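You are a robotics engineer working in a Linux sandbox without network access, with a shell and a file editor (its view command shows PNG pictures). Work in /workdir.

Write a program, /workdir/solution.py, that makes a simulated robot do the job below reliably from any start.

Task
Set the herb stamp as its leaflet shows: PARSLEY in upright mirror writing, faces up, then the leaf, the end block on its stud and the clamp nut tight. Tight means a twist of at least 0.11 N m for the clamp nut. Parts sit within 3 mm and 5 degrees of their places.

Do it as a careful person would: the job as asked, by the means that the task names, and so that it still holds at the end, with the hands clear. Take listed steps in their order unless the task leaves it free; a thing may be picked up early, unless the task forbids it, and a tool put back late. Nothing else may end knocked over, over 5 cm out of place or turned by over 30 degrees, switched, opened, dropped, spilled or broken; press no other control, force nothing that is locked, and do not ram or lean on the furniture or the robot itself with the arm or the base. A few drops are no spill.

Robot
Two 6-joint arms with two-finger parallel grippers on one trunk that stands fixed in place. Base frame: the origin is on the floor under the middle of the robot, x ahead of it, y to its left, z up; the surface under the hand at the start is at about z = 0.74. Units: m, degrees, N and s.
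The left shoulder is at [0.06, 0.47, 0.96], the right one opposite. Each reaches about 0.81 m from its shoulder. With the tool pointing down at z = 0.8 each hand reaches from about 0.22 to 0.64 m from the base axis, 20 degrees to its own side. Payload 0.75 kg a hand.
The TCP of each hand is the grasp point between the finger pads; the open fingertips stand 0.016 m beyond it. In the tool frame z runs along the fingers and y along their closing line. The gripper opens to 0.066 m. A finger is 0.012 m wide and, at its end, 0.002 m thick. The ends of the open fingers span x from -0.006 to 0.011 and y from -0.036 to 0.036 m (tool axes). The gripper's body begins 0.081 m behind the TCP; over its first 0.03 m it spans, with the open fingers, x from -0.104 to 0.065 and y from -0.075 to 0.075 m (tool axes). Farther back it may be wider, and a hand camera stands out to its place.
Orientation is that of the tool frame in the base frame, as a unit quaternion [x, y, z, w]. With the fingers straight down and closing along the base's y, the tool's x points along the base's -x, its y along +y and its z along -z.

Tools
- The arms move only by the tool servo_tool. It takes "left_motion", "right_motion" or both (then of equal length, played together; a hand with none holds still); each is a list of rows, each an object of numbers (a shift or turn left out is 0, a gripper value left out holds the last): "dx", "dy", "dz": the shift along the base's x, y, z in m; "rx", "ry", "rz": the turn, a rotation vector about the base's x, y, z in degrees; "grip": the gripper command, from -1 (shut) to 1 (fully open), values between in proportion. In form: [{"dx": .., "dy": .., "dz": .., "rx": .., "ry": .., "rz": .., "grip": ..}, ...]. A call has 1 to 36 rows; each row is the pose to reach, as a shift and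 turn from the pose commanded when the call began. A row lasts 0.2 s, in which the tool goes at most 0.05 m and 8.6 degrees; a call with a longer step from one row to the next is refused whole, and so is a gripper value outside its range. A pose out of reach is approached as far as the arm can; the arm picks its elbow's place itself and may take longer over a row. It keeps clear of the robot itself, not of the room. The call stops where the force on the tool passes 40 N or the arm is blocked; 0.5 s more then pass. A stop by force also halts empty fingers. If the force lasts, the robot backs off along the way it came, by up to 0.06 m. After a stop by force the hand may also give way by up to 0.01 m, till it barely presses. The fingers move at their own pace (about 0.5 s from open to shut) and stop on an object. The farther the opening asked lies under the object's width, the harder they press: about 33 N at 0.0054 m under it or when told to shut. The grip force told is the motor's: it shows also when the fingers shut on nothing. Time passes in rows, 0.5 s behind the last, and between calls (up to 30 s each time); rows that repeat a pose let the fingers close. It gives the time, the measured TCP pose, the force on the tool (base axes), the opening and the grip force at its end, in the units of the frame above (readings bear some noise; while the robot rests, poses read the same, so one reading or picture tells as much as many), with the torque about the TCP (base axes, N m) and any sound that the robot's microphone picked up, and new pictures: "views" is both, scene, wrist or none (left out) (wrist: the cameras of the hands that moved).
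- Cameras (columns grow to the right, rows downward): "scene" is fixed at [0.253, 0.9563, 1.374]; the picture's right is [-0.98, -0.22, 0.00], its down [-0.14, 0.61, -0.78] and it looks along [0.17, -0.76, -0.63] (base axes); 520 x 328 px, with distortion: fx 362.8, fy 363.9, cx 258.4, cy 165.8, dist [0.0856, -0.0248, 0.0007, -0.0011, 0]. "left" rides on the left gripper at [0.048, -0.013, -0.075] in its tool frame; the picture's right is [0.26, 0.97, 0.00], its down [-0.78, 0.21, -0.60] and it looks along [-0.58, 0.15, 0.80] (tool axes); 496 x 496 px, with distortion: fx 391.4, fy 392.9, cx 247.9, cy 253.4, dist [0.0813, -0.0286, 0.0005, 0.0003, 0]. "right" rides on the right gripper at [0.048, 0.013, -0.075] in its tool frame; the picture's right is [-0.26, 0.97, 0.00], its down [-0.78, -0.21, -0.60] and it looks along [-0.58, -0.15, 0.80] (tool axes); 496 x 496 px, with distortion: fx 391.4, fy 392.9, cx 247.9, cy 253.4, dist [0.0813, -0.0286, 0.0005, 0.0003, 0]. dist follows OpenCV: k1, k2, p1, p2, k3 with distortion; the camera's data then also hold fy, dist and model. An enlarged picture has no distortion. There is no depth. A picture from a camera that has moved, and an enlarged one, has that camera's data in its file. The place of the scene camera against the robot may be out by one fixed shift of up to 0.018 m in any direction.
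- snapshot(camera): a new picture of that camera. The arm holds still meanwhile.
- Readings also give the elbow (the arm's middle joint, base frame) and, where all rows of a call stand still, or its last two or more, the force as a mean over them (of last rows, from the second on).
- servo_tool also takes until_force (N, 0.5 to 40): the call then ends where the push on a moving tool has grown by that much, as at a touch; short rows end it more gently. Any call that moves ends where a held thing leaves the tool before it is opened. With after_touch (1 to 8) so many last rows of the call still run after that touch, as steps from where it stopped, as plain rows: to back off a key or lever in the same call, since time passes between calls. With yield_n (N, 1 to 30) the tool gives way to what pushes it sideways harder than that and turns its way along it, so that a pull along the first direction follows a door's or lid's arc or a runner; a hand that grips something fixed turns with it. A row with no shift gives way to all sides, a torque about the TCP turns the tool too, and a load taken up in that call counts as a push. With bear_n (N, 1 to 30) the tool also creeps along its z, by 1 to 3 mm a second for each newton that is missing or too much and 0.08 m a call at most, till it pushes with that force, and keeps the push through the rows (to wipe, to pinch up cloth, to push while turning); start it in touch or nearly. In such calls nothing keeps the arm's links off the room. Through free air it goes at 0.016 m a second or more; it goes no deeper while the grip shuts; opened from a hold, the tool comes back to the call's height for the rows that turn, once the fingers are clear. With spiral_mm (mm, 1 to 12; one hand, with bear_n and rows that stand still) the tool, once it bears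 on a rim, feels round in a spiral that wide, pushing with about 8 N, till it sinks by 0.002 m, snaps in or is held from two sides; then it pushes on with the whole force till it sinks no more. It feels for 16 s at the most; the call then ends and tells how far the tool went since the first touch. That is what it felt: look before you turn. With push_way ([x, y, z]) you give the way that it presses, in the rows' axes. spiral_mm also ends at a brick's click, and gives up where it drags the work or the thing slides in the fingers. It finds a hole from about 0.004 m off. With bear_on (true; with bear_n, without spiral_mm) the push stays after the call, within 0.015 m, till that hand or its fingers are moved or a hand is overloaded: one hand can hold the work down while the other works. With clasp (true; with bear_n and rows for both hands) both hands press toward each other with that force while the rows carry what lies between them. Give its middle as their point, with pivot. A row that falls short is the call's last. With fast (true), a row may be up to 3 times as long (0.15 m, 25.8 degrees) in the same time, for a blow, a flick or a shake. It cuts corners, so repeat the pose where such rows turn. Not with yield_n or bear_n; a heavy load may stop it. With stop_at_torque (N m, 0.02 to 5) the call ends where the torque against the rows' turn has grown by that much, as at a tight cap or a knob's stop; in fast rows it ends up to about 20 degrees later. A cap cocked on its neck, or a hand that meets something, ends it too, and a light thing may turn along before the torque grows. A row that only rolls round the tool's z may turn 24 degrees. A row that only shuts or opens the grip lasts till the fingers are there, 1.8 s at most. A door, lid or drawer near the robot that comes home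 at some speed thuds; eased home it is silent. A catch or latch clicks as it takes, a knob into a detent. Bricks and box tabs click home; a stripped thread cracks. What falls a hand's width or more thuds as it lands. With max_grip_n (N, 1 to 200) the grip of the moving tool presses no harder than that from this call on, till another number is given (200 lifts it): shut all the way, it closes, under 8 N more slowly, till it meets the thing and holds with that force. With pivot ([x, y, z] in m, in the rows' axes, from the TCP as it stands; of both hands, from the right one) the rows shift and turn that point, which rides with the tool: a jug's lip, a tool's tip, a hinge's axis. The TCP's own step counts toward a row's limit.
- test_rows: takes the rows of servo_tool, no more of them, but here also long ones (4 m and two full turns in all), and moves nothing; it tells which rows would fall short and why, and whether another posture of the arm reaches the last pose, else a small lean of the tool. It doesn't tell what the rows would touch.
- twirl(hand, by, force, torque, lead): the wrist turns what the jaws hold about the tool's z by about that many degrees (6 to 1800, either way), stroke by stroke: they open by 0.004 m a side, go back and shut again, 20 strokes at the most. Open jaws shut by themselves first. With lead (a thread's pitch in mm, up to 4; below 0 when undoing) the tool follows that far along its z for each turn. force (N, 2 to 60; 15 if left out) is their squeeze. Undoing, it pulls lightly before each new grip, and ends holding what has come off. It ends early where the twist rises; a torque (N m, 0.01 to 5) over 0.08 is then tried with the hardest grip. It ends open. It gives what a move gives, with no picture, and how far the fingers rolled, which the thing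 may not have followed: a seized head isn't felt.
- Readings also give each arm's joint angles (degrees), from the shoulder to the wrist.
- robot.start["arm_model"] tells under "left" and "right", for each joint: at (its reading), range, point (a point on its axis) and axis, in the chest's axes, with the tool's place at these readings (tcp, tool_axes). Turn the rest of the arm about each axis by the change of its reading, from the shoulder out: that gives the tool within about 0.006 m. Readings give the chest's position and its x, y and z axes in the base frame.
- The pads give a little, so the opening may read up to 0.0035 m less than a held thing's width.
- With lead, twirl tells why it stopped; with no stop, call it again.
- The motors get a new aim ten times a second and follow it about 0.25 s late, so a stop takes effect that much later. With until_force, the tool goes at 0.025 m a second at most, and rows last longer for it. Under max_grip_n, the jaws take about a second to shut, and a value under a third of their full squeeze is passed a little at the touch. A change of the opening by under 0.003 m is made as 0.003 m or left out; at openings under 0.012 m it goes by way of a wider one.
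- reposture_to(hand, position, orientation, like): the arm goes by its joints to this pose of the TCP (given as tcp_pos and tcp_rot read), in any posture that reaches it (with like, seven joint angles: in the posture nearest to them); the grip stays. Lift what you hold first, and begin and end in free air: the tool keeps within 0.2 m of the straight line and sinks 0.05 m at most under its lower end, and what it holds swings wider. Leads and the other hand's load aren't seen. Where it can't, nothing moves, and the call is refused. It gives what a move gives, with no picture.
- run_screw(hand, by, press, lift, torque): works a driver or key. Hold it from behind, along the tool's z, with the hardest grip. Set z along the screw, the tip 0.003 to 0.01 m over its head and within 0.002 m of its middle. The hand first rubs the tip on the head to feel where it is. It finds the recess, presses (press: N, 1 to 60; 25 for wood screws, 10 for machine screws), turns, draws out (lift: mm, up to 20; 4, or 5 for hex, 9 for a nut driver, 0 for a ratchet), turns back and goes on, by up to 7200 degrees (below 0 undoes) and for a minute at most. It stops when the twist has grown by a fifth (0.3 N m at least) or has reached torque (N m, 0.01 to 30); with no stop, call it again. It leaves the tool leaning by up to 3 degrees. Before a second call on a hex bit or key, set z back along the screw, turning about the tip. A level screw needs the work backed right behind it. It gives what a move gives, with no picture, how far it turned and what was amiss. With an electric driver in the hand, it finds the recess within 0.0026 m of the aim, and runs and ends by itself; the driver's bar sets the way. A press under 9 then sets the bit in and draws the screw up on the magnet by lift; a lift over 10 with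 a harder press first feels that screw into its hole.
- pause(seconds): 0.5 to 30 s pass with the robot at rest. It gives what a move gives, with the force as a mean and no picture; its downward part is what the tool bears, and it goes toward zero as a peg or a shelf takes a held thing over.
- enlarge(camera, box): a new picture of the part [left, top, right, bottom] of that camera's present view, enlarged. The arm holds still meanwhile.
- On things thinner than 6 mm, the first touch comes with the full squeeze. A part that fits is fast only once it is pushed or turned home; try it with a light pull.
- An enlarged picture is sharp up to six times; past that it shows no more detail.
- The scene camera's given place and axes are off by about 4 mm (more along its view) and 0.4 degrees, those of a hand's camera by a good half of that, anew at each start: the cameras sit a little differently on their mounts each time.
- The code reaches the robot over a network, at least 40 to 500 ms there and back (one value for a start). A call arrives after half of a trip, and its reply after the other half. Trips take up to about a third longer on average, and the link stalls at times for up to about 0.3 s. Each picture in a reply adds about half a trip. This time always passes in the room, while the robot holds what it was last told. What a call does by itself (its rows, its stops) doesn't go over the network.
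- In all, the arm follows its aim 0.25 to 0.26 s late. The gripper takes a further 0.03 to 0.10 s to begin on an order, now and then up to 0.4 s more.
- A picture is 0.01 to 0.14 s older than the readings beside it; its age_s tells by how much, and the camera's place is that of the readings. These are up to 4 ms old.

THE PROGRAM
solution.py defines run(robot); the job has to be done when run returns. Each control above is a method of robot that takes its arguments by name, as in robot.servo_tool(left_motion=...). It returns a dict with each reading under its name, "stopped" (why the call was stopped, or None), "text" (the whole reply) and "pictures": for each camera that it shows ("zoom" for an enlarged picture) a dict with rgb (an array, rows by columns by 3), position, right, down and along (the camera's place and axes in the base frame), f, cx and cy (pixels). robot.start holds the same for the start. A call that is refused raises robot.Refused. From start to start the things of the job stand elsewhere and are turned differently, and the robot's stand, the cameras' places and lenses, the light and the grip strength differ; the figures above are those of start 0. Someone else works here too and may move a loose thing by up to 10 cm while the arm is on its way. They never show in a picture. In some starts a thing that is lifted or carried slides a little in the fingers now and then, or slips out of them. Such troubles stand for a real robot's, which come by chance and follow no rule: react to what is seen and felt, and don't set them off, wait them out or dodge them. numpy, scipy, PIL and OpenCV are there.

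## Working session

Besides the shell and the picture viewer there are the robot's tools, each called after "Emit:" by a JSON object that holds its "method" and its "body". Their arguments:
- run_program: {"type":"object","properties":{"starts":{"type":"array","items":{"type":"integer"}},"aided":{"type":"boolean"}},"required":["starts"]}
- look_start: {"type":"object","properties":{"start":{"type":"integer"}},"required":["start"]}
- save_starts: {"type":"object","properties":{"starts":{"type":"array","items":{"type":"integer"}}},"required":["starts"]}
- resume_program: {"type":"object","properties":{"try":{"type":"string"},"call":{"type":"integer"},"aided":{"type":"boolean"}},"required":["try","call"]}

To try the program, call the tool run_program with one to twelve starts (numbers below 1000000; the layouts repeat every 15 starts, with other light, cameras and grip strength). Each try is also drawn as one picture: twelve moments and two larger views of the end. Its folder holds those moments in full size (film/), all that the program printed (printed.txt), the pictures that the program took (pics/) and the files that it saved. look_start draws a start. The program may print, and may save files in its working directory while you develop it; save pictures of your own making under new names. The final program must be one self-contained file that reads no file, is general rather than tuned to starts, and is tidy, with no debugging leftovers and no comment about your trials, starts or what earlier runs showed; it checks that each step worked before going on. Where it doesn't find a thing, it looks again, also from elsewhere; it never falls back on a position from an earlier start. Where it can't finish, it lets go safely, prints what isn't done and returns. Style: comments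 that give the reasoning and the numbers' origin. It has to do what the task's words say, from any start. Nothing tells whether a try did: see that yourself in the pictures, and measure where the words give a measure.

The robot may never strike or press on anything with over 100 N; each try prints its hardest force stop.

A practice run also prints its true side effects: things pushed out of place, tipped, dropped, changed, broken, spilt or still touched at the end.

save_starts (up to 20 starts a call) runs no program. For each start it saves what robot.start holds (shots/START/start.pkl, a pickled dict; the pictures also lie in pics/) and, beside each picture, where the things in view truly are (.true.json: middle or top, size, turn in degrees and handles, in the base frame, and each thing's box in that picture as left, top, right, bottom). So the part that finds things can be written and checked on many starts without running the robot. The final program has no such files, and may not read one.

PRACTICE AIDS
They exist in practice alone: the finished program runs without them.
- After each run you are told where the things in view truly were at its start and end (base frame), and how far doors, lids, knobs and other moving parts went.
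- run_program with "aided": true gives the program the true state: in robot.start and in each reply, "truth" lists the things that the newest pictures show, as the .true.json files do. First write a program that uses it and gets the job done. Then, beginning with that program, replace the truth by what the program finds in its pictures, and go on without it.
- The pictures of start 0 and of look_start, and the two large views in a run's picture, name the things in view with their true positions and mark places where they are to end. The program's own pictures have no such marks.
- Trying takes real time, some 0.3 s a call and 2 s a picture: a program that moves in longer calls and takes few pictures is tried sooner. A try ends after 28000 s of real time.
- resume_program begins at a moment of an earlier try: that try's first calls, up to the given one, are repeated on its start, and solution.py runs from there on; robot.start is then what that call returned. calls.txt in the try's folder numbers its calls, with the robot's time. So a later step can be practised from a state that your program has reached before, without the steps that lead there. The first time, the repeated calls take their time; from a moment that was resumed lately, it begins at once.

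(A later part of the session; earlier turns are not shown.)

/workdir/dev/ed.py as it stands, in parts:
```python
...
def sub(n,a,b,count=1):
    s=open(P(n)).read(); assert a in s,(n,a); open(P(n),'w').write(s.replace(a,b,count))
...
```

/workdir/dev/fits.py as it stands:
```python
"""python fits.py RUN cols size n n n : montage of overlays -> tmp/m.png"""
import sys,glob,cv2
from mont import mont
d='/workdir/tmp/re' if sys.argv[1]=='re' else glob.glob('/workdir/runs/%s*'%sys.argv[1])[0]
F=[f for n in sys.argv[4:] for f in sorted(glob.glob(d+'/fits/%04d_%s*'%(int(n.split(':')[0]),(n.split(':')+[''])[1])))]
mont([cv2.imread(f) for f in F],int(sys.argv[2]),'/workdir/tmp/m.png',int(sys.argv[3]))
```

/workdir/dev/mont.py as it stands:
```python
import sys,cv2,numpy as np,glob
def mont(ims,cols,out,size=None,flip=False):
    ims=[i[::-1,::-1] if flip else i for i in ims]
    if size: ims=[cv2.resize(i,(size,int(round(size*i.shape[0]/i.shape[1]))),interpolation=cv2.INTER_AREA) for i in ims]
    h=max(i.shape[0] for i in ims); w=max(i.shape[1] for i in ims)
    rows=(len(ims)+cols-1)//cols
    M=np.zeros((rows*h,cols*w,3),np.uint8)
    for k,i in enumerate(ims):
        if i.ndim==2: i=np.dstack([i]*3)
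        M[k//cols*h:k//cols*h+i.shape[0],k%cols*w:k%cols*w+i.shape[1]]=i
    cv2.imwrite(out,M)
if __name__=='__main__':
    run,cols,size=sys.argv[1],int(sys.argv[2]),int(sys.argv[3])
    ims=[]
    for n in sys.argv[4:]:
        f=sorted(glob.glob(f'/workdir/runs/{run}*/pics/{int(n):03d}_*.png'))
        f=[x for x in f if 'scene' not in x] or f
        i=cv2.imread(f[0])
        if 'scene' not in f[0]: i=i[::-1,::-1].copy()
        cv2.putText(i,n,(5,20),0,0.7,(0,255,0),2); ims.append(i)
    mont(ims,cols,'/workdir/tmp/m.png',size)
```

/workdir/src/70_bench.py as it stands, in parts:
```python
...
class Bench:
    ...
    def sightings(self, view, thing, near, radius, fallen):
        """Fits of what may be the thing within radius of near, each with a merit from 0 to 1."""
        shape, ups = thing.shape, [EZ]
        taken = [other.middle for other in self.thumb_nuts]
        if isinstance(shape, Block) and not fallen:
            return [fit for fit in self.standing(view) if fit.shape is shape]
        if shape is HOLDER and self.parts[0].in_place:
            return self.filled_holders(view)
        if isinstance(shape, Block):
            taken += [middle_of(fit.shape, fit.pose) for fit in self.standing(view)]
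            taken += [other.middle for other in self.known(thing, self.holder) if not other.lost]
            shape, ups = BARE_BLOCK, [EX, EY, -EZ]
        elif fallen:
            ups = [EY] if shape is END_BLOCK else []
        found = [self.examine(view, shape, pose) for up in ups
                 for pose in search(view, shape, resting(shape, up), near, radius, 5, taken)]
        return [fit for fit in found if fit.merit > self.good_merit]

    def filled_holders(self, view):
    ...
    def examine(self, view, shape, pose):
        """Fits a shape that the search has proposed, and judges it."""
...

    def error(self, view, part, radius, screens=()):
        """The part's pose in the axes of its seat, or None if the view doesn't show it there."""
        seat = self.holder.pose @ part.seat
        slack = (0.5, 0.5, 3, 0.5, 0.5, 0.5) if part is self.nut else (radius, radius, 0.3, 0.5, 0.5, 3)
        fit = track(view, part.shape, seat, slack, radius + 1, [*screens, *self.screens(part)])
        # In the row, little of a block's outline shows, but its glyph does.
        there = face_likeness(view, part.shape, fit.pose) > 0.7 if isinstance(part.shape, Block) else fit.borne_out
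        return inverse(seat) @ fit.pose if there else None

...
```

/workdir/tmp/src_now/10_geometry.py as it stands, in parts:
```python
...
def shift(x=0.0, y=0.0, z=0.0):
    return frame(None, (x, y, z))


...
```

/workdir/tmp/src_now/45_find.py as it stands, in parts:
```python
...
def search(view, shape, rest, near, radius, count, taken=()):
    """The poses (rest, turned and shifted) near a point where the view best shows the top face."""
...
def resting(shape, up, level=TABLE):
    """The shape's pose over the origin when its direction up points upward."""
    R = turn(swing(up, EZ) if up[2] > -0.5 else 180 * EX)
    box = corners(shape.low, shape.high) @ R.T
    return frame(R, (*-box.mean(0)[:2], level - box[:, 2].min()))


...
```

```bash
cd /workdir; cat dev/trailer.py; cat build.py; cat dev/sm.sh dev/tr.sh dev/ed.py
```

```text
# ===== development harness (not part of the final program) =====
import os, pickle, sys, time, traceback, functools
RESUME = None
import warnings; warnings.filterwarnings("ignore", "Gimbal")
class _Rec:
    def __init__(s, robot, replay=()):
        s.r, s.replay, s.log, s.truth = robot, list(replay), [], {}
        s.Refused = getattr(robot, 'Refused', RuntimeError)
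        s.start = s.take('start', {}, s.replay.pop(0)[2] if s.replay else robot.start)
    def take(s, name, kw, r):
        s.log.append((name, kw, r)); s.time = r.get('time_s') or getattr(s, 'time', 0)
        for t in r.get('truth') or []: s.truth[t['name']] = t
        if r.get('stopped'): _say('STOP', r['stopped'][:110])
        return {k: v for k, v in r.items() if k != 'truth'}
    def __getattr__(s, name):
        def f(**kw):
            if s.replay:
                n, k, r = s.replay.pop(0)
                assert n == name, (n, name)
            elif s.r is None: raise SystemExit('end of log')
            else: r = getattr(s.r, name)(**kw)
            return s.take(name, kw, r)
        return f
_D = dict(depth=0, rec=None, out=None, dir='.')
def _fmt(x):
    if isinstance(x, Thing): return x.name
    if isinstance(x, Hand): return x.side
    if isinstance(x, Grasp): return 'grasp(%s w%.0f lean%d skew%d along%d cost%.0f)' % (x.hand.side, x.width, x.lean, x.skew, x.along, x.cost)
    if isinstance(x, np.ndarray) and x.shape == (4, 4):
        if x[2, 2] < -0.3: return '[%.1f %.1f %.1f|y%.1f l%.1f]' % (*x[:3, 3], yaw_of(x), angle_between(x[:3, 2], -EZ))
        return '[%.1f %.1f %.1f|%.1f %.1f %.1f]' % (*x[:3, 3], *Rotation.from_matrix(x[:3, :3]).as_euler('xyz', degrees=True))
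    if isinstance(x, np.ndarray): return np.array2string(x, precision=1, suppress_small=True, threshold=12)
    if isinstance(x, float): return '%.2f' % x
    if isinstance(x, (list, tuple)): return '(' + ' '.join(map(_fmt, x)) + ')' if len(x) < 6 else '(%d)' % len(x)
    return type(x).__name__ if isinstance(x, View) else str(x)
def _say(*a):
    rec = _D['rec']
    _D['out'].write('%4d %s%s\n' % (len(rec.log) - 1 if rec else 0, ' ' * _D['depth'], ' '.join(map(_fmt, a)))); _D['out'].flush()
def _true(thing):
    for n, t in _D['rec'].truth.items():
        if n in (thing.name, 'stamp ' + thing.name, thing.name + ' block', 'letter %s block' % thing.name.lower()):
            return 'true %s y%.0f t%.0f' % (np.round(np.array(t['centre']) * 1000).astype(int), t['yaw'], t['tilt'])
    return ''
def _trace(cls, name, after=None, before=True):
    f = getattr(cls, name)
    @functools.wraps(f)
    def g(self, *a, **k):
        if before: _say(name, *a, *k.values())
        _D['depth'] += 1
        try:
            r = f(self, *a, **k)
            try:
                if after: after(self, r, *a, **k)
            except Exception as e: _say('HOOK', name, repr(e))
            return r
        finally: _D['depth'] -= 1
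    setattr(cls, name, g)
def _overlay(view, fit, screens, tag):
    p = close_up(view, fit.shape, fit.pose); z = 2
    im = cv2.resize(np.clip(p.rgb[..., ::-1], 0, 255).astype(np.uint8), None, fx=z, fy=z, interpolation=cv2.INTER_CUBIC)
    e, _ = seen_edges(p, fit.shape, fit.pose, max(fit.shape.step, 3 / p.scale_at(fit.pose[:3, 3])), screens)
    for uv, k in zip(p.project(apply(fit.pose, e[:, :3])), e[:, 9]):
        cv2.circle(im, tuple(np.round(((uv + 0.5) * z - 0.5) * 4).astype(int).tolist()), 4, [(0, 255, 0), (255, 0, 255), (255, 255, 0), (0, 255, 255), (255, 0, 0), (0, 128, 255), (0, 0, 255)][int(k)], -1, cv2.LINE_AA, 2)
    im = im[::-1, ::-1].copy(); cv2.putText(im, '%s %.2f' % (tag, fit.support), (4, 18), 0, 0.6, (0, 255, 0), 2)
    cv2.imwrite('%s/fits/%s.jpg' % (_D['dir'], tag), im)
_track, _run = track, run
def track(view, shape, pose, slack, radius, screens=()):
    fit = _track(view, shape, pose, slack, radius, screens); d = inverse(pose) @ fit.pose
    _say('track', shape.name, 'sup %.2f seen %.2f' % (fit.support, fit.seen), 'd', d, '->', fit.pose)
    _overlay(view, fit, screens, '%04d_%s' % (len(_D['rec'].log) - 1, str(shape.name).replace(' ', '')))
    return fit
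def print(*a, **k):
    _say('PRINT', ' '.join(map(str, a)))
    if not str(a[0]).startswith(('Trouble', 'Looking', 'The clamp')): __import__('builtins').print(*a, **k)
for _c in (Worker, Job):
    for _n in [n for n, f in vars(_c).items() if callable(f) and n[0] != '_' and n not in ('park', 'travel', 'hold_at', 'step', 'work', 'awkward', 'held_at', 'watch', 'watch_again', 'look_at_held', 'calibrate')]: _trace(_c, _n)
_trace(Worker, 'watch', lambda s, r, hand, thing, *a, **k: _say('seen', thing.name, thing.middle, 'y%.1f' % heading(thing.pose[:3, 0]), _true(thing)), False)
_trace(Worker, 'look_at_held', lambda s, r, hand, **k: _say('hold', inverse(frame(DOWN)) @ hand.hold, 'w%.1f' % hand.opening, 'at', hand.pose @ hand.hold, _true(hand.held)), False)
_trace(Job, 'held_at', lambda s, r: _say('rel', inverse(s.bench.holder.pose) @ s.setter.pose @ s.setter.hold), False)
_trace(Bench, 'sits', lambda s, r, view, part: _say('sits', part.name, bool(r)), False)
_trace(Worker, 'calibrate', lambda s, r, *a: [_say('offsets', h.side, h.offsets, np.sqrt(np.diag(getattr(h, 'offset_doubt', np.eye(6))))) for h in s.hands], False)
_trace(Worker, 'survey', lambda s, r, *a: [_say(t.name, 'None' if t.lost else t.middle, '' if t.lost else 'y%.0f up%.1f' % (heading(t.pose[:3, 0]), t.pose[2, 2]), _true(t)) for t in [s.bench.holder, *s.bench.parts]], False)
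_trace(Worker, 'seek', lambda s, r, t: _say('found', t.name, t.pose, _true(t)), False)
_F = lambda s: np.array(s.reply[s.side + '_wrist_force'])
_trace(Arm, 'move', lambda s, r, *T, **k: _say('move', s.side[0], T[-1], 'off', s.pose[:3, 3] - T[-1][:3, 3], 'F', _F(s), 'w%.1f' % s.opening), False)
_trace(Arm, 'roll', lambda s, r, to, **k: _say('roll', float(to), 'at %.1f' % s.joints[5], 'twist', float(s.twist), 'F', _F(s), 'w%.1f' % s.opening), False)
_trace(Arm, 'renew_command', lambda s, r: _say('renewed', s.side, s.pose, s.reply['time_s']), False)
_trace(Arm, 'grip', lambda s, r, o, **k: _say('grip', o, 'w%.1f f%.0f' % (s.opening, s.reply[s.side + '_grasp_force']), s.pose), False)
def run(robot, replay=(), where='.'):
    os.makedirs(where + '/fits', exist_ok=True); _D.update(out=open(where + '/trace.txt', 'w'), dir=where); t0 = time.time(); c0 = time.process_time()
    if RESUME: replay = pickle.load(open(RESUME[0] + '/log.pkl', 'rb'))[:RESUME[1] + 1]
    rec = _D['rec'] = _Rec(robot, replay)
    try: _run(rec)
    except Exception: _say(traceback.format_exc()); print('CRASH', traceback.format_exc().strip().split('\n')[-1][:150])
    finally:
        if robot is not None:
            rec.snapshot(camera='scene'); pickle.dump(rec.log, open('log.pkl', 'wb'))
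        print('calls %d sim %.0f real %.0f cpu %.0f' % (len(rec.log), rec.time, time.time() - t0, time.process_time() - c0))
"""python build.py [dev [RUN CALL]] : writes solution.py from src/"""
import glob,sys
s=''.join(open(f).read() for f in sorted(glob.glob('/workdir/src/[0-9]*.py')))
if sys.argv[1:]:
    t=open('/workdir/dev/trailer.py').read()
    if sys.argv[2:]: t=t.replace('RESUME = None','RESUME = (%r, %d)'%(glob.glob('/workdir/runs/%s*'%sys.argv[2])[0],int(sys.argv[3])))
    s+=t
compile(s,'solution.py','exec'); open('/workdir/solution.py','w').write(s); print(s.count('\n'),'lines')
#!/bin/bash
# sm.sh RUNPREFIX : one line per step
for d in /workdir/runs/$1*; do echo "== $(basename $d)"; grep -E "^ *[0-9]+ +(PRINT|STOP|HOOK)|^ *[0-9]+ (set_part|ferry|bring_holder|tighten_again)|^ *[0-9]+  ferry" $d/trace.txt | sed -E 's/ grasp.*//; s/ +/ /g; s/ PRINT//; s/ set_part/ +/; s/Trouble: (the )?/!/; s/ \([0-9]+\)$//' | cut -c1-${2:-60} | tr '\n' ';' | sed 's/; /;/g' | cut -c1-${3:-1500}; echo; done
#!/bin/bash
# tr.sh RUN from to
d=$(ls -d /workdir/runs/$1* | head -1); [ $1 = re ] && d=/workdir/tmp/re
awk -v a=$2 -v b=$3 '$1>=a && $1<=b' $d/trace.txt | cut -c1-${4:-170}
import os; os.chdir('/workdir')
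import glob
def P(n): return glob.glob('/workdir/src/%s*.py'%n)[0]
def sub(n,a,b,count=1):
    s=open(P(n)).read(); assert a in s,(n,a); open(P(n),'w').write(s.replace(a,b,count))
def cut(n,a,b,new=''):
    s=open(P(n)).read(); i=s.index(a); j=s.index(b,i+1) if b else len(s); open(P(n),'w').write(s[:i]+new+s[j:])
```

```bash
cd /workdir/dev; cat > _e.py <<'EOF'
from ed import *
sub('70','''    def error(self, view, part, radius, screens=()):
        """The part's pose in the axes of its seat, or None if the view doesn't show it there."""
        seat = self.holder.pose @ part.seat
        slack = (0.5, 0.5, 3, 0.5, 0.5, 0.5) if part is self.nut else (radius, radius, 0.3, 0.5, 0.5, 3)
''','''    def error(self, view, part, radius, screens=()):
        """The part's pose in the axes of its seat, or None if the view doesn't show it there."""
        seat = self.holder.pose @ part.seat
        slack = (0.5, 0.5, 3, 0.5, 0.5, 0.5) if part is self.nut else (radius, radius, 0.3, 0.5, 0.5, 3)
''')
sub('70','''        found = [self.examine(view, shape, pose) for up in ups
                 for pose in search(view, shape, resting(shape, up), near, radius, 5, taken)]
        return [fit for fit in found if fit.merit > self.good_merit]
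''','''        poses = [pose for up in ups for pose in search(view, shape, resting(shape, up), near, radius, 5, taken)]
        if shape is NUT and self.end_block.in_place and not fallen:
            poses.append(self.holder.pose @ shift(z=4) @ thing.seat)
        return [fit for pose in poses if (fit := self.examine(view, shape, pose)).merit > self.good_merit]
''')
EOF
python _e.py; cat ctx.py | head -70; cat hv.py; ls ../runs | tail -30
```

```text
"""helpers: replay a run up to a call, keeping the job and all views"""
import glob,sys,pickle,os,io,contextlib
sys.path.insert(0,'/workdir/dev')
exec(compile(''.join(open(f).read() for f in sorted(glob.glob('/workdir/src/[0-9]*.py')))+open('/workdir/dev/trailer.py').read(),'/workdir/solution.py','exec'))
from mont import mont
from builtins import print as say
def load(run): return pickle.load(open(glob.glob('/workdir/runs/%s*'%run)[0]+'/log.pkl','rb'))
class Fake:
    Refused=RuntimeError
    def __init__(s,start): s.start=start
def shots_of(L,hands):
    out={}
    for i,(n,k,r) in enumerate(L):
        for h in hands:
            if n=='servo_tool' and h.side in r.get('pictures',{}):
                h.read(r); rgb=r['pictures'][h.side]['rgb'].astype(np.float32)
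                out[i]=(h,(np.clip(cv2.remap(rgb,*h.straighten,cv2.INTER_CUBIC),0,255),h.joints,h.opening))
    return out
def prepared(run):
    """job with calibrated hands, and a function for the view of each call"""
    L=load(run); _D.update(out=open(os.devnull,'w'),dir='/workdir/tmp/re'); _D['rec']=type('R',(),dict(log=[0],truth={}))()
    job=Job(Fake(L[0][2])); S=shots_of(L,job.hands); f='/workdir/tmp/cal_%s.pkl'%run
    first=[i for i in S if S[i][0].forward(S[i][1][1])[2,3]>940]; first=[i for k,i in enumerate(first) if i==sorted(S)[k]]
    if os.path.exists(f):
        for h,v in zip(job.hands,pickle.load(open(f,'rb'))): h.mount,h.gains,h.offsets=v
    else:
        for h in job.hands: h.calibrate_camera([S[i][1] for i in first if S[i][0] is h])
        job.calibrate([S[i] for i in first]); pickle.dump([(h.mount,h.gains,h.offsets) for h in job.hands],open(f,'wb'))
    return job,L,first,lambda i:S[i][0].develop(S[i][1])
def truth_at(L,i):
    T={}
    for n,k,r in L[:i+1]:
        for t in r.get('truth') or []: T[t['name']]=t
    return T
def drawn(view,fit,tag='',screens=()):
    _overlay(view,fit,screens,'x'); im=cv2.imread('/workdir/tmp/re/fits/x.jpg'); cv2.putText(im,tag,(4,50),0,0.9,(0,255,255),2); return im
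fmt=_fmt; D=_D
from ctx import *
import ctx
SH={**BLOCKS,None:BARE_BLOCK,'holder':HOLDER,'end block':END_BLOCK,'clamp nut':NUT,'thumb nut':THUMB_NUT}
def harvested(run):
    L=load(run); D.update(out=open(os.devnull,'w'),dir='/workdir/tmp/re'); D['rec']=type('R',(),dict(log=[0],truth={}))()
    H={s:Hand(Fake(L[0][2]),s) for s in('left','right')}; last=(None,None)
    for t in pickle.load(open('/workdir/tmp/tracks_%s.pkl'%run,'rb')):
        i=t['call']
        while t['side'] not in L[i][2].get('pictures',{}): i-=1
        if last[0]!=i:
            h=H[t['side']]; h.gains,h.mount=t['gains'],t['mount']; r=L[i][2]; h.read(r)
            rgb=np.clip(cv2.remap(r['pictures'][h.side]['rgb'].astype(np.float32),*h.straighten,cv2.INTER_CUBIC),0,255)
            v=View(rgb*h.gains,h.f,h.centre,t['vpose'],h.clear_of_fingers(h.opening)); last=(i,v)
        t['view'],t['shape'],t['screens']=last[1],SH[t['name']],[(SH[n],p) for n,p in t['screens']]
        yield t
026_start126
026_start127
026_start129
027_start123
027_start125
028_start123
028_start125
029_start8
030_start135
030_start136
030_start137
030_start139
030_start141
030_start142
030_start144
030_start145
031_start144
031_start146
032_start143
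032_start147
033_start148
033_start149
033_start150
033_start151
033_start152
033_start153
033_start154
033_start155
034_start150
035_start150
```

```bash
cd /workdir; python build.py dev; rm -rf snap/src_036; cp -r src snap/src_036; python -m pyflakes solution.py 2>/dev/null | head
```

```text
2318 lines
```

Emit:
{"method": "run_program", "body": {"starts": [165,163], "aided": true}}

```text
start 165: the program ran to its end; ended at 991 s after 395 calls; force stops 0; side effects: none; picture: runs/036_start165/film.png
truly, at the start (base frame, m): stamp holder middle [0.312, 0.169, 0.758], turned -68.0 degrees; letter e block middle [0.596, 0.322, 0.755], turned 114.0 degrees; letter s block middle [0.563, 0.14, 0.755], turned 133.0 degrees; letter a block middle [0.551, 0.321, 0.755], turned -51.0 degrees; letter p block middle [0.635, 0.216, 0.762], turned -150.0 degrees; leaf block middle [0.503, 0.617, 0.755], turned -22.0 degrees; letter y block middle [0.432, 0.089, 0.755], turned 146.0 degrees; letter r block middle [0.489, 0.276, 0.755], turned 113.0 degrees; letter l block middle [0.538, 0.21, 0.755], turned -138.0 degrees; end block middle [0.481, 0.178, 0.748], turned 108.0 degrees; clamp nut middle [0.496, -0.024, 0.746], turned -22.0 degrees; thumb nut middle [0.444, -0.12, 0.747], turned -90.0 degrees; thumb nut middle [0.514, -0.11, 0.747], turned -90.0 degrees; bridge bar middle [0.439, -0.255, 0.746], turned -87.0 degrees; press screw middle [0.619, -0.11, 0.776], turned -90.0 degrees; letter t block middle [0.539, 0.429, 0.763], turned -90.0 degrees
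truly, at the end (base frame, m): stamp holder middle [0.316, 0.166, 0.758], turned -68.0 degrees; letter e block middle [0.315, 0.166, 0.763], turned -68.0 degrees; letter s block middle [0.328, 0.135, 0.763], turned -68.0 degrees; letter a block middle [0.341, 0.103, 0.763], turned -68.0 degrees; letter p block middle [0.347, 0.087, 0.763], turned -68.0 degrees; leaf block middle [0.303, 0.198, 0.763], turned -68.0 degrees; letter y block middle [0.309, 0.182, 0.763], turned -68.0 degrees; letter r block middle [0.335, 0.119, 0.763], turned -68.0 degrees; letter l block middle [0.322, 0.15, 0.763], turned -68.0 degrees; end block middle [0.289, 0.232, 0.756], turned -68.0 degrees; clamp nut middle [0.285, 0.243, 0.77], turned -97.0 degrees; square die middle [0.464, -0.57, 0.747], turned -90.0 degrees; clover die middle [0.459, -0.49, 0.747], turned -90.0 degrees; ribbon die middle [0.449, -0.41, 0.747], turned -90.0 degrees; letter t block middle [0.539, 0.429, 0.763], turned -90.0 degrees; letter board middle [0.539, 0.45, 0.746], turned -90.0 degrees
The stamp is set and the clamp nut is tight.
calls 396 sim 990 real 414 cpu 67

start 163: the program ran to its end; ended at 1227 s after 472 calls; force stops 0; side effects: none; picture: runs/036_start163/film.png
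truly, at the start (base frame, m): stamp holder middle [0.496, -0.101, 0.758], turned -26.0 degrees; letter e block middle [0.784, 0.43, 0.755], turned -92.0 degrees; letter s block middle [0.553, 0.041, 0.755], turned -45.0 degrees; letter a block middle [0.784, 0.367, 0.755], turned 99.0 degrees; letter p block middle [0.65, 0.107, 0.755], turned 170.0 degrees; leaf block middle [0.461, 0.216, 0.755], turned 66.0 degrees; letter y block middle [0.508, 0.238, 0.755], turned -39.0 degrees; letter r block middle [0.656, 0.429, 0.755], turned -40.0 degrees; letter l block middle [0.453, 0.283, 0.755], turned 162.0 degrees; end block middle [0.604, 0.162, 0.748], turned 34.0 degrees; clamp nut middle [0.492, 0.109, 0.746], turned -133.0 degrees; letter f block middle [0.587, 0.363, 0.763], turned -90.0 degrees; letter t block middle [0.639, 0.279, 0.763], turned -90.0 degrees; letter board middle [0.639, 0.3, 0.746], turned -90.0 degrees
truly, at the end (base frame, m): stamp holder middle [0.373, 0.043, 0.758], turned 30.0 degrees; letter e block middle [0.372, 0.043, 0.763], turned 30.0 degrees; letter s block middle [0.402, 0.06, 0.763], turned 30.0 degrees; letter a block middle [0.431, 0.077, 0.763], turned 30.0 degrees; letter p block middle [0.446, 0.085, 0.763], turned 30.0 degrees; leaf block middle [0.343, 0.026, 0.763], turned 30.0 degrees; letter y block middle [0.357, 0.034, 0.763], turned 30.0 degrees; letter r block middle [0.416, 0.069, 0.763], turned 30.0 degrees; letter l block middle [0.387, 0.052, 0.763], turned 30.0 degrees; end block middle [0.312, 0.008, 0.756], turned 29.0 degrees; clamp nut middle [0.301, 0.002, 0.77], turned 104.0 degrees; ribbon die middle [0.549, -0.56, 0.747], turned -90.0 degrees; clover die middle [0.559, -0.64, 0.747], turned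 -90.0 degrees; square die middle [0.564, -0.72, 0.747], turned -90.0 degrees; bridge bar middle [0.539, -0.405, 0.746], turned -87.0 degrees; piston middle [0.641, -0.605, 0.753], turned -90.0 degrees
The stamp is set and the clamp nut is tight.
calls 473 sim 1227 real 498 cpu 82
```

```bash
cd /workdir; bash dev/sm.sh 036; grep -n "set_part leaf" runs/036_start165/trace.txt; awk '/set_part leaf/{f=1} f' runs/036_start165/trace.txt | cut -c1-150 | head -110
```

```text
== 036_start163
 37 bring_holder;55 ferry P;58 !P is not where it was;58 Looking for the P;67 ferry P;81 + P;105 ferry A;119 + A;141 ferry R;154 + R;178 ferry S;191 + S;211 ferry L;223 + L;246 ferry E;262 + E;285 + Y;306 + leaf;328 ferry end block;342 + end block;362 + clamp nut;432 STOP stopped in row 20 (left hand): the torque grew by ;449 !clamp nut is off its stud;454 tighten_again;461 STOP stopped in row 2 (left hand): the torque grew by t;464 The clamp nut took a twist of 0.28 N m;469 The stamp is set and the clamp nut is tight.;472 calls 473 sim 1227 real 498 cpu 82;

== 036_start165
 46 ferry P;59 + P;83 + A;104 + R;115 !row is not where it was;126 + R;149 ferry S;161 + S;184 + L;205 + E;228 + Y;250 + leaf;277 + end block;296 ferry clamp nut;308 + clamp nut;382 STOP stopped in row 12 (left hand): the torque grew by ;387 The clamp nut took a twist of 0.23 N m;392 The stamp is set and the clamp nut is tight.;395 calls 396 sim 990 real 414 cpu 67;

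525: 250 set_part leaf grasp(left w22 lean0 skew0 along0 cost0)
 250 set_part leaf grasp(left w22 lean0 skew0 along0 cost0)
 250  take leaf grasp(left w22 lean0 skew0 along0 cost0)
 252    move l [492.2 627.9 817.6|y-20.2 l0.0] off [ 0.7 -0.1  0.8] F [ 2.3  1.6 -0.1] w39.7
 253    track leaf sup 0.82 seen 1.00 d [0.7 -1.0 3.1|-0.0 -0.3 0.2] -> [492.1 626.8 737.4|-0.0 -0.3 -20.0]
 253    seen leaf [492.  626.9 752.3] y-20.0 true [503 617 755] y-22 t0
 254    move l [492.5 626.7 765.7|y-20.0 l0.0] off [0.7 0.2 1.7] F [ 0.5  0.7 -0.7] w39.7
 255    track leaf sup 0.82 seen 1.00 d [-0.2 -0.3 0.5|-0.6 -0.1 -0.6] -> [491.7 626.6 737.9|-0.6 -0.1 -20.6]
 255    seen leaf [491.8 626.8 752.8] y-20.6 true [503 617 755] y-22 t0
 256    grip 0 w20.9 f33 [495.0 626.3 767.2|y-20.1 l0.3]
 256  set_block leaf
 256   line_up [-41.5 1.8 20.0|9.0 0.0 0.0] (2.50 1.20 2.00)
 258     move l [293.4 205.4 830.6|y-66.0 l9.0] off [ 2.  -0.3 -0.7] F [ 1.8 -1.6 -0.2] w20.9
 258    watch_holder 8
 259      track leaf sup 0.84 seen 0.57 d [2.3 -0.1 0.1|-0.5 -0.3 0.1] -> [299.2 207.9 801.1|8.7 -0.5 -66.0]
 259      hold [-1.1 -0.1 -29.2|-0.5 -0.3 0.1] w20.9 at [299.2 207.9 801.1|8.7 -0.5 -66.0] true [300 202 815] y-67 t9
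 259      track holder sup 0.97 seen 0.26 d [0.0 0.7 -1.6|2.2 -0.1 0.1] -> [312.0 172.0 740.7|2.2 -0.1 -65.9]
 259      seen holder [311.8 171.9 748.7] y-65.9 true [314 167 758] y-67 t0
 259     track S sup 0.93 seen 0.31 d [1.3 0.2 -0.0|0.0 -0.0 -0.1] -> [326.1 140.2 748.6|0.0 -0.0 -66.0]
 260     move l [293.4 205.7 789.5|y-65.9 l9.5] off [ 0.5 -0.   0.9] F [-0.3  0.9  0.3] w20.9
 260     rel [-41.3 2.2 20.9|8.9 0.0 -0.1]
 260    watch_holder 3
 261      track leaf sup 0.80 seen 0.57 d [0.0 -0.0 -0.2|-0.1 0.2 -0.2] -> [297.6 208.8 761.5|8.8 0.3 -66.2]
 261      hold [-1.1 -0.1 -29.4|-0.6 -0.1 -0.2] w20.9 at [297.6 208.8 761.5|8.8 0.3 -66.2] true [299 203 776] y-67 t9
 261      track holder sup 0.75 seen 0.22 d [-1.9 0.9 -1.5|1.6 -0.7 -0.1] -> [312.6 172.3 739.2|1.6 -0.7 -66.0]
 261      seen holder [312.4 172.3 747.2] y-66.0 true [314 167 758] y-67 t0
 261     track E sup 0.81 seen 0.48 d [1.9 0.1 0.5|0.4 -0.2 0.6] -> [313.0 171.0 747.7|0.4 -0.2 -65.5]
 262     move l [294.3 205.5 788.2|y-65.9 l9.6] off [ 0.8 -0.4  0.4] F [ 0.3 -0.2  0.2] w20.9
 263    move l [294.3 205.5 782.4|y-65.9 l9.6] off [ 0.9 -0.7  1.6] F [-1.9 -0.8  7.1] w20.9
 263    rel [-40.4 2.3 15.8|9.0 -0.2 -0.4]
 264    move l [296.8 206.7 777.1|y-65.9 l0.6] off [ 1.7 -1.2  7.9] F [-5.2  5.5 18.3] w20.9
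 264    rel [-39.5 1.2 16.4|0.3 -0.3 0.1]
 265    track leaf sup 0.71 seen 0.60 d [-0.0 0.4 0.1|0.8 0.2 0.4] -> [299.2 206.3 755.6|1.1 -0.3 -65.6]
 265    hold [-1.1 0.3 -29.3|0.2 0.1 0.2] w20.9 at [299.2 206.3 755.6|1.1 -0.3 -65.6] true [302 202 771] y-67 t2
 265    rel [-39.1 1.8 16.3|1.1 -0.3 0.5]
 266    move l [294.3 205.6 782.3|y-66.3 l8.8] off [ 0.  -0.4  1.2] F [ 0.3 -0.1  5.5] w20.9
 266    rel [-41.1 1.7 15.4|9.1 -0.1 -0.2]
 267    move l [296.8 206.7 777.0|y-66.3 l0.2] off [-1.   0.1  0.6] F [-3.1  1.5  3.7] w20.9
 267    rel [-42.0 -0.9 9.1|-0.1 0.1 -0.5]
 268    track leaf sup 0.82 seen 0.58 d [-0.2 -0.0 0.4|0.4 -0.2 -0.1] -> [295.6 207.9 748.6|0.3 -0.1 -66.5]
 268    hold [-1.3 0.3 -28.9|0.6 -0.2 0.2] w20.9 at [295.6 207.9 748.6|0.3 -0.1 -66.5] true [299 203 763] y-68 t1
 268    rel [-42.0 -0.8 9.4|0.3 -0.1 -0.5]
 269    move l [300.8 198.3 778.1|y-66.2 l0.6] off [-1.8  2.2  0.8] F [-3.4  4.1  0. ] w20.9
 269    rel [-35.4 -0.7 10.8|0.0 0.4 -0.0]
 270    move l [301.6 196.5 778.1|y-66.2 l0.6] off [-2.   3.4  0.3] F [-3.5  3.2 -0.8] w20.9
 270    rel [-34.8 -0.4 10.4|-0.0 0.6 -0.1]
 271    move l [302.9 193.8 778.1|y-66.2 l0.6] off [-1.9  4.7 -0.1] F [-3.8  4.3  0.5] w20.9
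 271    rel [-33.0 0.2 9.9|-0.1 0.8 -0.0]
 272    move l [300.0 200.2 776.6|y-66.2 l0.6] off [ 0.6 -0.2  1.2] F [-1.2 -0.6 -2.6] w20.9
 272    rel [-34.2 0.5 9.7|0.0 0.2 -0.3]
 272  let_go left
 273    move l [300.6 200.0 777.8|y-66.5 l0.7] off [-0.2  0.   0.1] F [-0.2  0.3 -1. ] w20.9
 274    grip 40.00 w39.7 f0 [300.6 199.9 777.9|y-66.6 l0.7]
 275    move l [301.2 199.9 832.9|y-66.6 l0.7] off [ 0.3  1.2 -0.3] F [-1.7  1.  -0.9] w39.7
 275 inspect
 276   move l [291.1 220.1 844.2|y-66.0 l0.0] off [ 2.6 -1.5  0.2] F [ 0.3 -0.4  0.5] w65.8
 277   track holder sup 0.97 seen 0.61 d [-0.5 -0.4 3.0|-1.0 0.0 -0.1] -> [312.8 170.1 742.2|-1.0 0.0 -66.1]
 277   seen holder [313.  170.2 750.2] y-66.1 true [316 165 758] y-67 t0
 277   track P sup 0.89 seen 0.46 d [0.7 -0.1 -0.1|-0.0 0.1 0.2] -> [347.4 92.2 750.1|-0.0 0.1 -65.9]
 277   sits P True
 277   track A sup 0.86 seen 0.42 d [0.5 0.2 -0.1|0.0 0.1 0.3] -> [340.6 108.0 750.1|0.0 0.1 -65.8]
 277   sits A True
 277   track R sup 0.89 seen 0.40 d [0.3 0.3 -0.1|0.0 0.1 0.0] -> [333.8 123.8 750.2|0.0 0.1 -66.1]
 277   sits R True
 277   track S sup 0.91 seen 0.45 d [0.1 0.5 -0.2|0.1 0.1 0.8] -> [327.0 139.6 750.1|0.1 0.1 -65.4]
 277   sits S True
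 277   track L sup 0.89 seen 0.44 d [-0.0 0.4 -0.1|-0.0 0.0 0.5] -> [320.0 155.2 750.1|-0.0 0.0 -65.7]
 277   sits L True
 277   track E sup 0.82 seen 0.53 d [-0.4 0.4 -0.2|0.2 0.1 0.2] -> [313.0 171.2 750.1|0.2 0.1 -66.0]
 277   sits E True
 277   track Y sup 0.70 seen 0.52 d [-0.7 0.0 0.0|-0.6 0.1 -1.4] -> [305.6 186.8 750.2|-0.6 0.1 -67.6]
 277   sits Y True
 277   track leaf sup 0.74 seen 0.97 d [-0.3 0.3 -0.3|-0.1 -0.7 0.5] -> [299.2 202.1 749.9|-0.1 -0.7 -65.6]
 277   sits leaf True
 277 set_part end block grasp(left w22 lean0 skew0 along0 cost0)
 277  take end block grasp(left w22 lean0 skew0 along0 cost0)
 279    move l [478.1 186.9 818.0|y109.3 l0.0] off [ 0.1  0.2 -0.3] F [ 0.7 -0.7 -0.6] w39.7
 280    track end block sup 0.79 seen 1.00 d [-1.1 -0.0 -0.4|1.1 0.8 0.3] -> [478.6 185.5 741.1|1.1 0.8 109.7]
 280    seen end block [478.7 185.6 749.1] y109.6 true [481 178 748] y108 t0
 281    move l [478.6 186.1 762.6|y109.6 l0.0] off [ 0.7 -0.2  0.8] F [ 1.1 -0.4 -0.4] w39.7
 282    track end block sup 0.75 seen 1.00 d [-0.0 -0.5 0.2|0.4 0.9 -0.0] -> [479.2 185.7 741.2|0.4 0.9 109.6]
 282    seen end block [479.2 185.9 749.2] y109.6 true [481 178 748] y108 t0
 283    grip 0 w20.9 f33 [480.1 185.3 763.3|y109.5 l0.3]
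 283  set_end_block end block
 283   set_on_stud end block
 283    line_up [-71.0 0.0 38.0|0.0 0.0 0.0] (0.80 0.80 2.00)
 285      move l [283.9 236.0 822.1|y-66.1 l0.0] off [-0.5  0.2 -0.6] F [-0.4 -0.8 -1.7] w20.9
 285     watch_holder 8
 286       track end block sup 0.63 seen 0.75 d [-0.9 -0.1 -0.1|0.2 1.1 0.0] -> [283.4 236.0 799.4|0.3 1.2 -66.4]
 286       hold [0.1 -0.1 -22.2|0.2 1.1 0.0] w20.9 at [283.4 236.0 799.4|0.3 1.2 -66.4] true [287 231 806] y-68 t1
 286       track holder sup 0.97 seen 0.22 d [-0.2 0.2 -0.2|-0.1 -0.3 0.0] -> [313.1 170.4 742.0|-0.1 -0.3 -66.1]
 286       seen holder [313.1 170.4 750. ] y-66.1 true [316 165 758] y-67 t0
 287      move l [284.3 235.9 802.2|y-66.2 l1.1] off [0.4 1.4 1.7] F [-0.8  0.   0. ] w20.9
 287      rel [-72.2 0.9 39.7|0.0 0.2 -0.2]
 287     watch_holder 3
 288       track end block sup 0.70 seen 0.76 d [0.0 0.1 -0.1|0.1 0.0 0.2] -> [284.8 236.8 781.6|0.1 0.2 -66.2]
 288       hold [0.1 0.0 -22.3|0.3 1.1 0.2] w20.9 at [284.8 236.8 781.6|0.1 0.2 -66.2] true [289 232 788] y-68 t0
 288       track holder sup 0.96 seen 0.21 d [0.3 0.2 0.1|-0.2 -0.4 0.0] -> [313.4 170.2 742.2|-0.2 -0.4 -66.1]
 288       seen holder [313.4 170.3 750.2] y-66.1 true [316 165 758] y-67 t0
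 289      move l [284.5 235.7 802.4|y-66.3 l1.1] off [-0.4  0.7  0.9] F [-1.7  0.7  0.4] w20.9
 290     move l [284.5 235.7 794.9|y-66.3 l1.1] off [ 0.4 -0.2  1. ] F [0.  0.  1.3] w20.9
 290     rel [-70.7 0.4 31.5|0.2 0.1 -0.4]
 291    move l [284.5 235.7 774.9|y-66.3 l1.1] off [-0.4  0.3  0.4] F [1.4 0.4 0. ] w20.9
 291    rel [-71.5 -0.2 10.9|0.1 0.0 -0.1]
 291  let_go left
 292    move l [284.2 236.1 775.3|y-66.4 l1.1] off [-0.1  0.4  0.1] F [ 0.5  0.6 -1.9] w20.9
 293    grip 40.00 w39.7 f0 [283.3 237.1 775.7|y-66.5 l0.7]
 294    move l [283.4 237.8 830.7|y-66.5 l0.7] off [-0.4  1.5 -1.3] F [ 0.5 -1.1 -0.4] w39.7
 294 inspect
 295   move l [291.1 220.6 847.2|y-66.1 l0.0] off [-0.5  0.9  1.5] F [-0.8  0.1  0.1] w65.8
 296   track holder sup 0.94 seen 0.45 d [-0.4 -0.2 0.0|0.3 -0.2 -0.1] -> [313.1 170.5 742.2|0.3 -0.2 -66.2]
```

```bash
cd /workdir; bash dev/tr.sh 036_start165 111 116 150; echo; bash dev/tr.sh 036_start163 425 462 150 | grep -v "grip \|move l"; cd dev; python fits.py 036_start165 4 360 113 115
```

```text
 112     move l [325.1 132.0 831.0|y-66.1 l9.0] off [ 0.9 -0.4  0.2] F [-0.4  0.2 -0.4] w20.9
 112    watch_holder 8
 113      track R sup 0.88 seen 0.63 d [-0.8 -0.0 -4.0|-0.1 3.1 0.1] -> [330.6 134.7 798.1|9.0 3.1 -65.6]
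 113      hold [-0.6 -0.0 -33.6|-0.1 3.1 0.1] w20.9 at [330.6 134.7 798.1|9.0 3.1 -65.6] true [331 127 811] y-67 t10
 113      track holder sup 0.95 seen 0.20 d [0.0 0.4 -1.9|2.3 0.0 0.0] -> [310.6 172.8 740.4|2.3 0.0 -66.1]
 113      seen holder [310.3 172.7 748.4] y-66.1 true [313 168 758] y-67 t0
 114     move l [324.2 132.6 793.6|y-66.5 l9.6] off [ 0.1 -0.8 -0.3] F [ 1.8 -1.6 -1. ] w20.9
 114     rel [44.1 1.5 19.7|8.9 0.2 0.2]
 114    watch_holder 3
 115      track R sup 0.80 seen 0.62 d [-0.1 -0.0 0.0|-0.0 0.1 0.1] -> [329.3 132.9 760.1|8.8 0.3 -65.7]
 115      hold [-0.7 -0.0 -33.6|-0.2 3.2 0.2] w20.9 at [329.3 132.9 760.1|8.8 0.3 -65.7] true [329 126 773] y-67 t9
 115      track holder sup 0.77 seen 0.17 d [-0.0 1.1 -0.6|3.8 0.3 0.3] -> [311.2 173.1 739.8|3.8 0.3 -65.8]
 115      seen holder [310.8 172.9 747.8] y-65.8 true [313 168 758] y-67 t0
 115     track A sup 0.74 seen 0.36 d [-0.3 -0.3 0.1|0.2 -0.2 0.2] -> [338.1 111.4 747.9|0.2 -0.2 -65.6]
 115 PRINT Trouble: the row is not where it was
 115 recover
 115  put_down left [488.0 276.0 740.0|0.0 0.0 100.0]

 428    roll -162.00 at -161.5 twist -0.04 F [ 0.3 -0.1 -0.4] w38.4
 428   grip_nut
 429     track clamp nut sup 0.79 seen 1.00 d [-0.1 0.8 -1.2|-0.5 -0.4 0.0] -> [308.8 -4.5 765.8|-0.5 -0.4 0.0]
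 429     seen clamp nut [308.8  -4.4 771.8] y0.0 true [302  -1 771] y68 t0
 432    STOP stopped in row 20 (left hand): the torque grew by the amount asked; the commanded pose is now the measured one
 432    roll 162.00 at 153.1 twist -0.01 F [-0.6  1.3 -0.6] w24.8
 432   twist_home 0.07
 433     roll 154.60 at 153.5 twist 0.22 F [-1.1  0.8 -0.3] w24.8
 434     roll 156.10 at 155.0 twist 0.21 F [-0.3  0.2  0.1] w24.8
 435     roll 157.60 at 156.4 twist 0.25 F [-1.7  0.8 -1.1] w24.8
 436     roll 159.10 at 158.0 twist 0.20 F [-0.4 -1.6  1. ] w24.8
 437     roll 160.60 at 159.6 twist 0.25 F [ 0.1 -1.7  1. ] w25.0
 438     roll 162.10 at 161.0 twist 0.22 F [-0.7  1.3  0.2] w25.0
 439     roll 163.60 at 162.7 twist 0.15 F [-1.4  2.4 -0.7] w25.0
 440     roll 165.10 at 164.2 twist 0.19 F [ 0.  -0.8  4.3] w25.0
 441     roll 166.60 at 165.7 twist 0.19 F [-1.4  3.3  2.4] w25.0
 442     roll 168.10 at 167.6 twist 0.18 F [ 0.8 -0.3  0.4] w24.8
 443     roll 169.60 at 169.0 twist 0.03 F [-0.3 -0.6  0.3] w24.6
 444     roll 171.10 at 170.8 twist 0.07 F [-1.6  2.5  0.1] w24.5
 448    roll -162.00 at -161.0 twist -0.01 F [ 2.  -2.6 -1.6] w38.5
 448   grip_nut
 449     track clamp nut sup 0.85 seen 0.78 d [-1.2 2.5 -1.4|-0.6 -0.6 -0.0] -> [307.5 -1.9 764.4|-0.6 -0.6 -0.0]
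 449     seen clamp nut [307.5  -1.8 770.4] y-0.0 true [301   1 770] y108 t0
 449 PRINT Trouble: the clamp nut is off its stud
 449 recover
 451 inspect
 452   renewed left [312.7 -9.6 848.9|y102.6 l2.4] 1182.20
 454   track holder sup 0.29 seen 0.34 d [2.5 0.8 -4.1|-0.0 -0.9 -0.2] -> [381.7 37.4 737.5|-0.0 -0.9 32.8]
 454   track holder sup 0.99 seen 0.46 d [-1.2 0.1 3.6|1.1 -0.4 0.6] -> [378.5 39.6 741.3|1.1 -0.4 30.0]
 454   track holder sup 0.99 seen 0.46 d [-1.2 -0.1 4.2|1.1 -0.3 0.1] -> [378.5 39.6 741.3|1.1 -0.3 30.0]
 454   track holder sup 0.96 seen 0.48 d [2.1 -0.2 4.2|1.1 -0.3 0.7] -> [383.9 42.7 741.4|1.1 -0.3 30.0]
 454   track holder sup 0.96 seen 0.48 d [2.2 -0.0 4.8|1.1 -0.3 -0.5] -> [383.9 42.7 741.4|1.1 -0.3 30.0]
 454   track holder sup 0.99 seen 0.46 d [-1.6 -0.2 2.4|1.1 -0.3 0.0] -> [378.5 39.6 741.3|1.1 -0.3 30.0]
 454   track holder sup 0.93 seen 0.50 d [-2.5 -0.7 9.6|1.1 -0.3 -1.2] -> [384.0 42.7 741.3|1.1 -0.3 30.0]
 454   track holder sup 0.94 seen 0.50 d [-3.1 -0.0 10.5|1.1 -0.3 -0.3] -> [385.0 43.3 741.3|1.1 -0.3 30.0]
 454   track holder sup 0.92 seen 0.50 d [-1.7 0.7 9.8|1.1 -0.3 -0.6] -> [386.0 43.9 741.3|1.1 -0.3 30.0]
 454   seen holder [378.6  39.4 749.3] y30.0 true [373  43 758] y30 t0
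 454   track P sup 0.73 seen 0.48 d [-1.0 -0.6 -0.0|-0.1 0.1 0.1] -> [451.2 80.7 749.3|-0.1 0.1 30.1]
 454   sits P True
 454   track A sup 0.52 seen 0.53 d [-1.0 -0.5 -0.0|0.1 -0.1 2.8] -> [436.4 72.3 749.3|0.1 -0.1 32.8]
 454   sits A True
 454   track R sup 0.64 seen 0.46 d [-0.9 -0.5 -0.1|-0.2 0.0 -0.6] -> [421.8 63.8 749.3|-0.2 0.0 29.5]
 454   sits R True
 454   track S sup 0.61 seen 0.56 d [-1.0 -0.4 -0.1|-0.1 0.1 1.4] -> [406.9 55.3 749.3|-0.1 0.1 31.5]
 454   sits S True
 454   track L sup 0.67 seen 0.45 d [-0.4 -0.2 -0.0|-0.0 -0.0 0.3] -> [392.6 47.3 749.3|-0.0 -0.0 30.4]
 454   sits L True
 454   track E sup 0.72 seen 0.51 d [-0.5 -0.3 -0.1|-0.4 0.0 -0.7] -> [377.8 38.6 749.2|-0.4 0.0 29.4]
 454   sits E True
 454   track Y sup 0.66 seen 0.51 d [-0.7 -0.4 -0.1|-0.3 0.1 -0.6] -> [363.0 30.0 749.3|-0.3 0.1 29.4]
 454   sits Y True
 454   track leaf sup 0.61 seen 0.71 d [-0.6 -0.4 -0.1|-0.5 0.1 -0.8] -> [348.4 21.5 749.2|-0.5 0.1 29.3]
 454   sits leaf True
 454   track end block sup 0.57 seen 0.37 d [-0.6 -0.4 0.1|0.0 -0.2 -0.8] -> [316.8 3.2 749.4|0.0 -0.2 29.2]
 454   sits end block True
 454 tighten_again
 456   track clamp nut sup 0.70 seen 0.83 d [-0.2 0.3 -0.2|0.2 -0.3 0.0] -> [307.3 -1.6 764.2|0.2 -0.3 0.0]
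 456   seen clamp nut [307.3  -1.6 770.2] y-0.0 true [301   1 770] y108 t0
 457  grip_nut
 458    track clamp nut sup 0.80 seen 0.84 d [-0.0 0.0 0.3|-0.1 -0.2 0.0] -> [307.2 -1.5 764.5|-0.1 -0.2 0.0]
 458    seen clamp nut [307.2  -1.5 770.5] y0.0 true [301   1 770] y108 t0
 460  tighten
 461    STOP stopped in row 2 (left hand): the torque grew by the amount asked; the commanded pose is now the measured one
 461    roll 162.00 at -87.8 twist -0.23 F [-0.8  0.5 -0.2] w24.4
 461   twist_home 0.06
 462     roll -86.30 at -87.9 twist 0.27 F [-0.2 -0.8  2.7] w24.2
```

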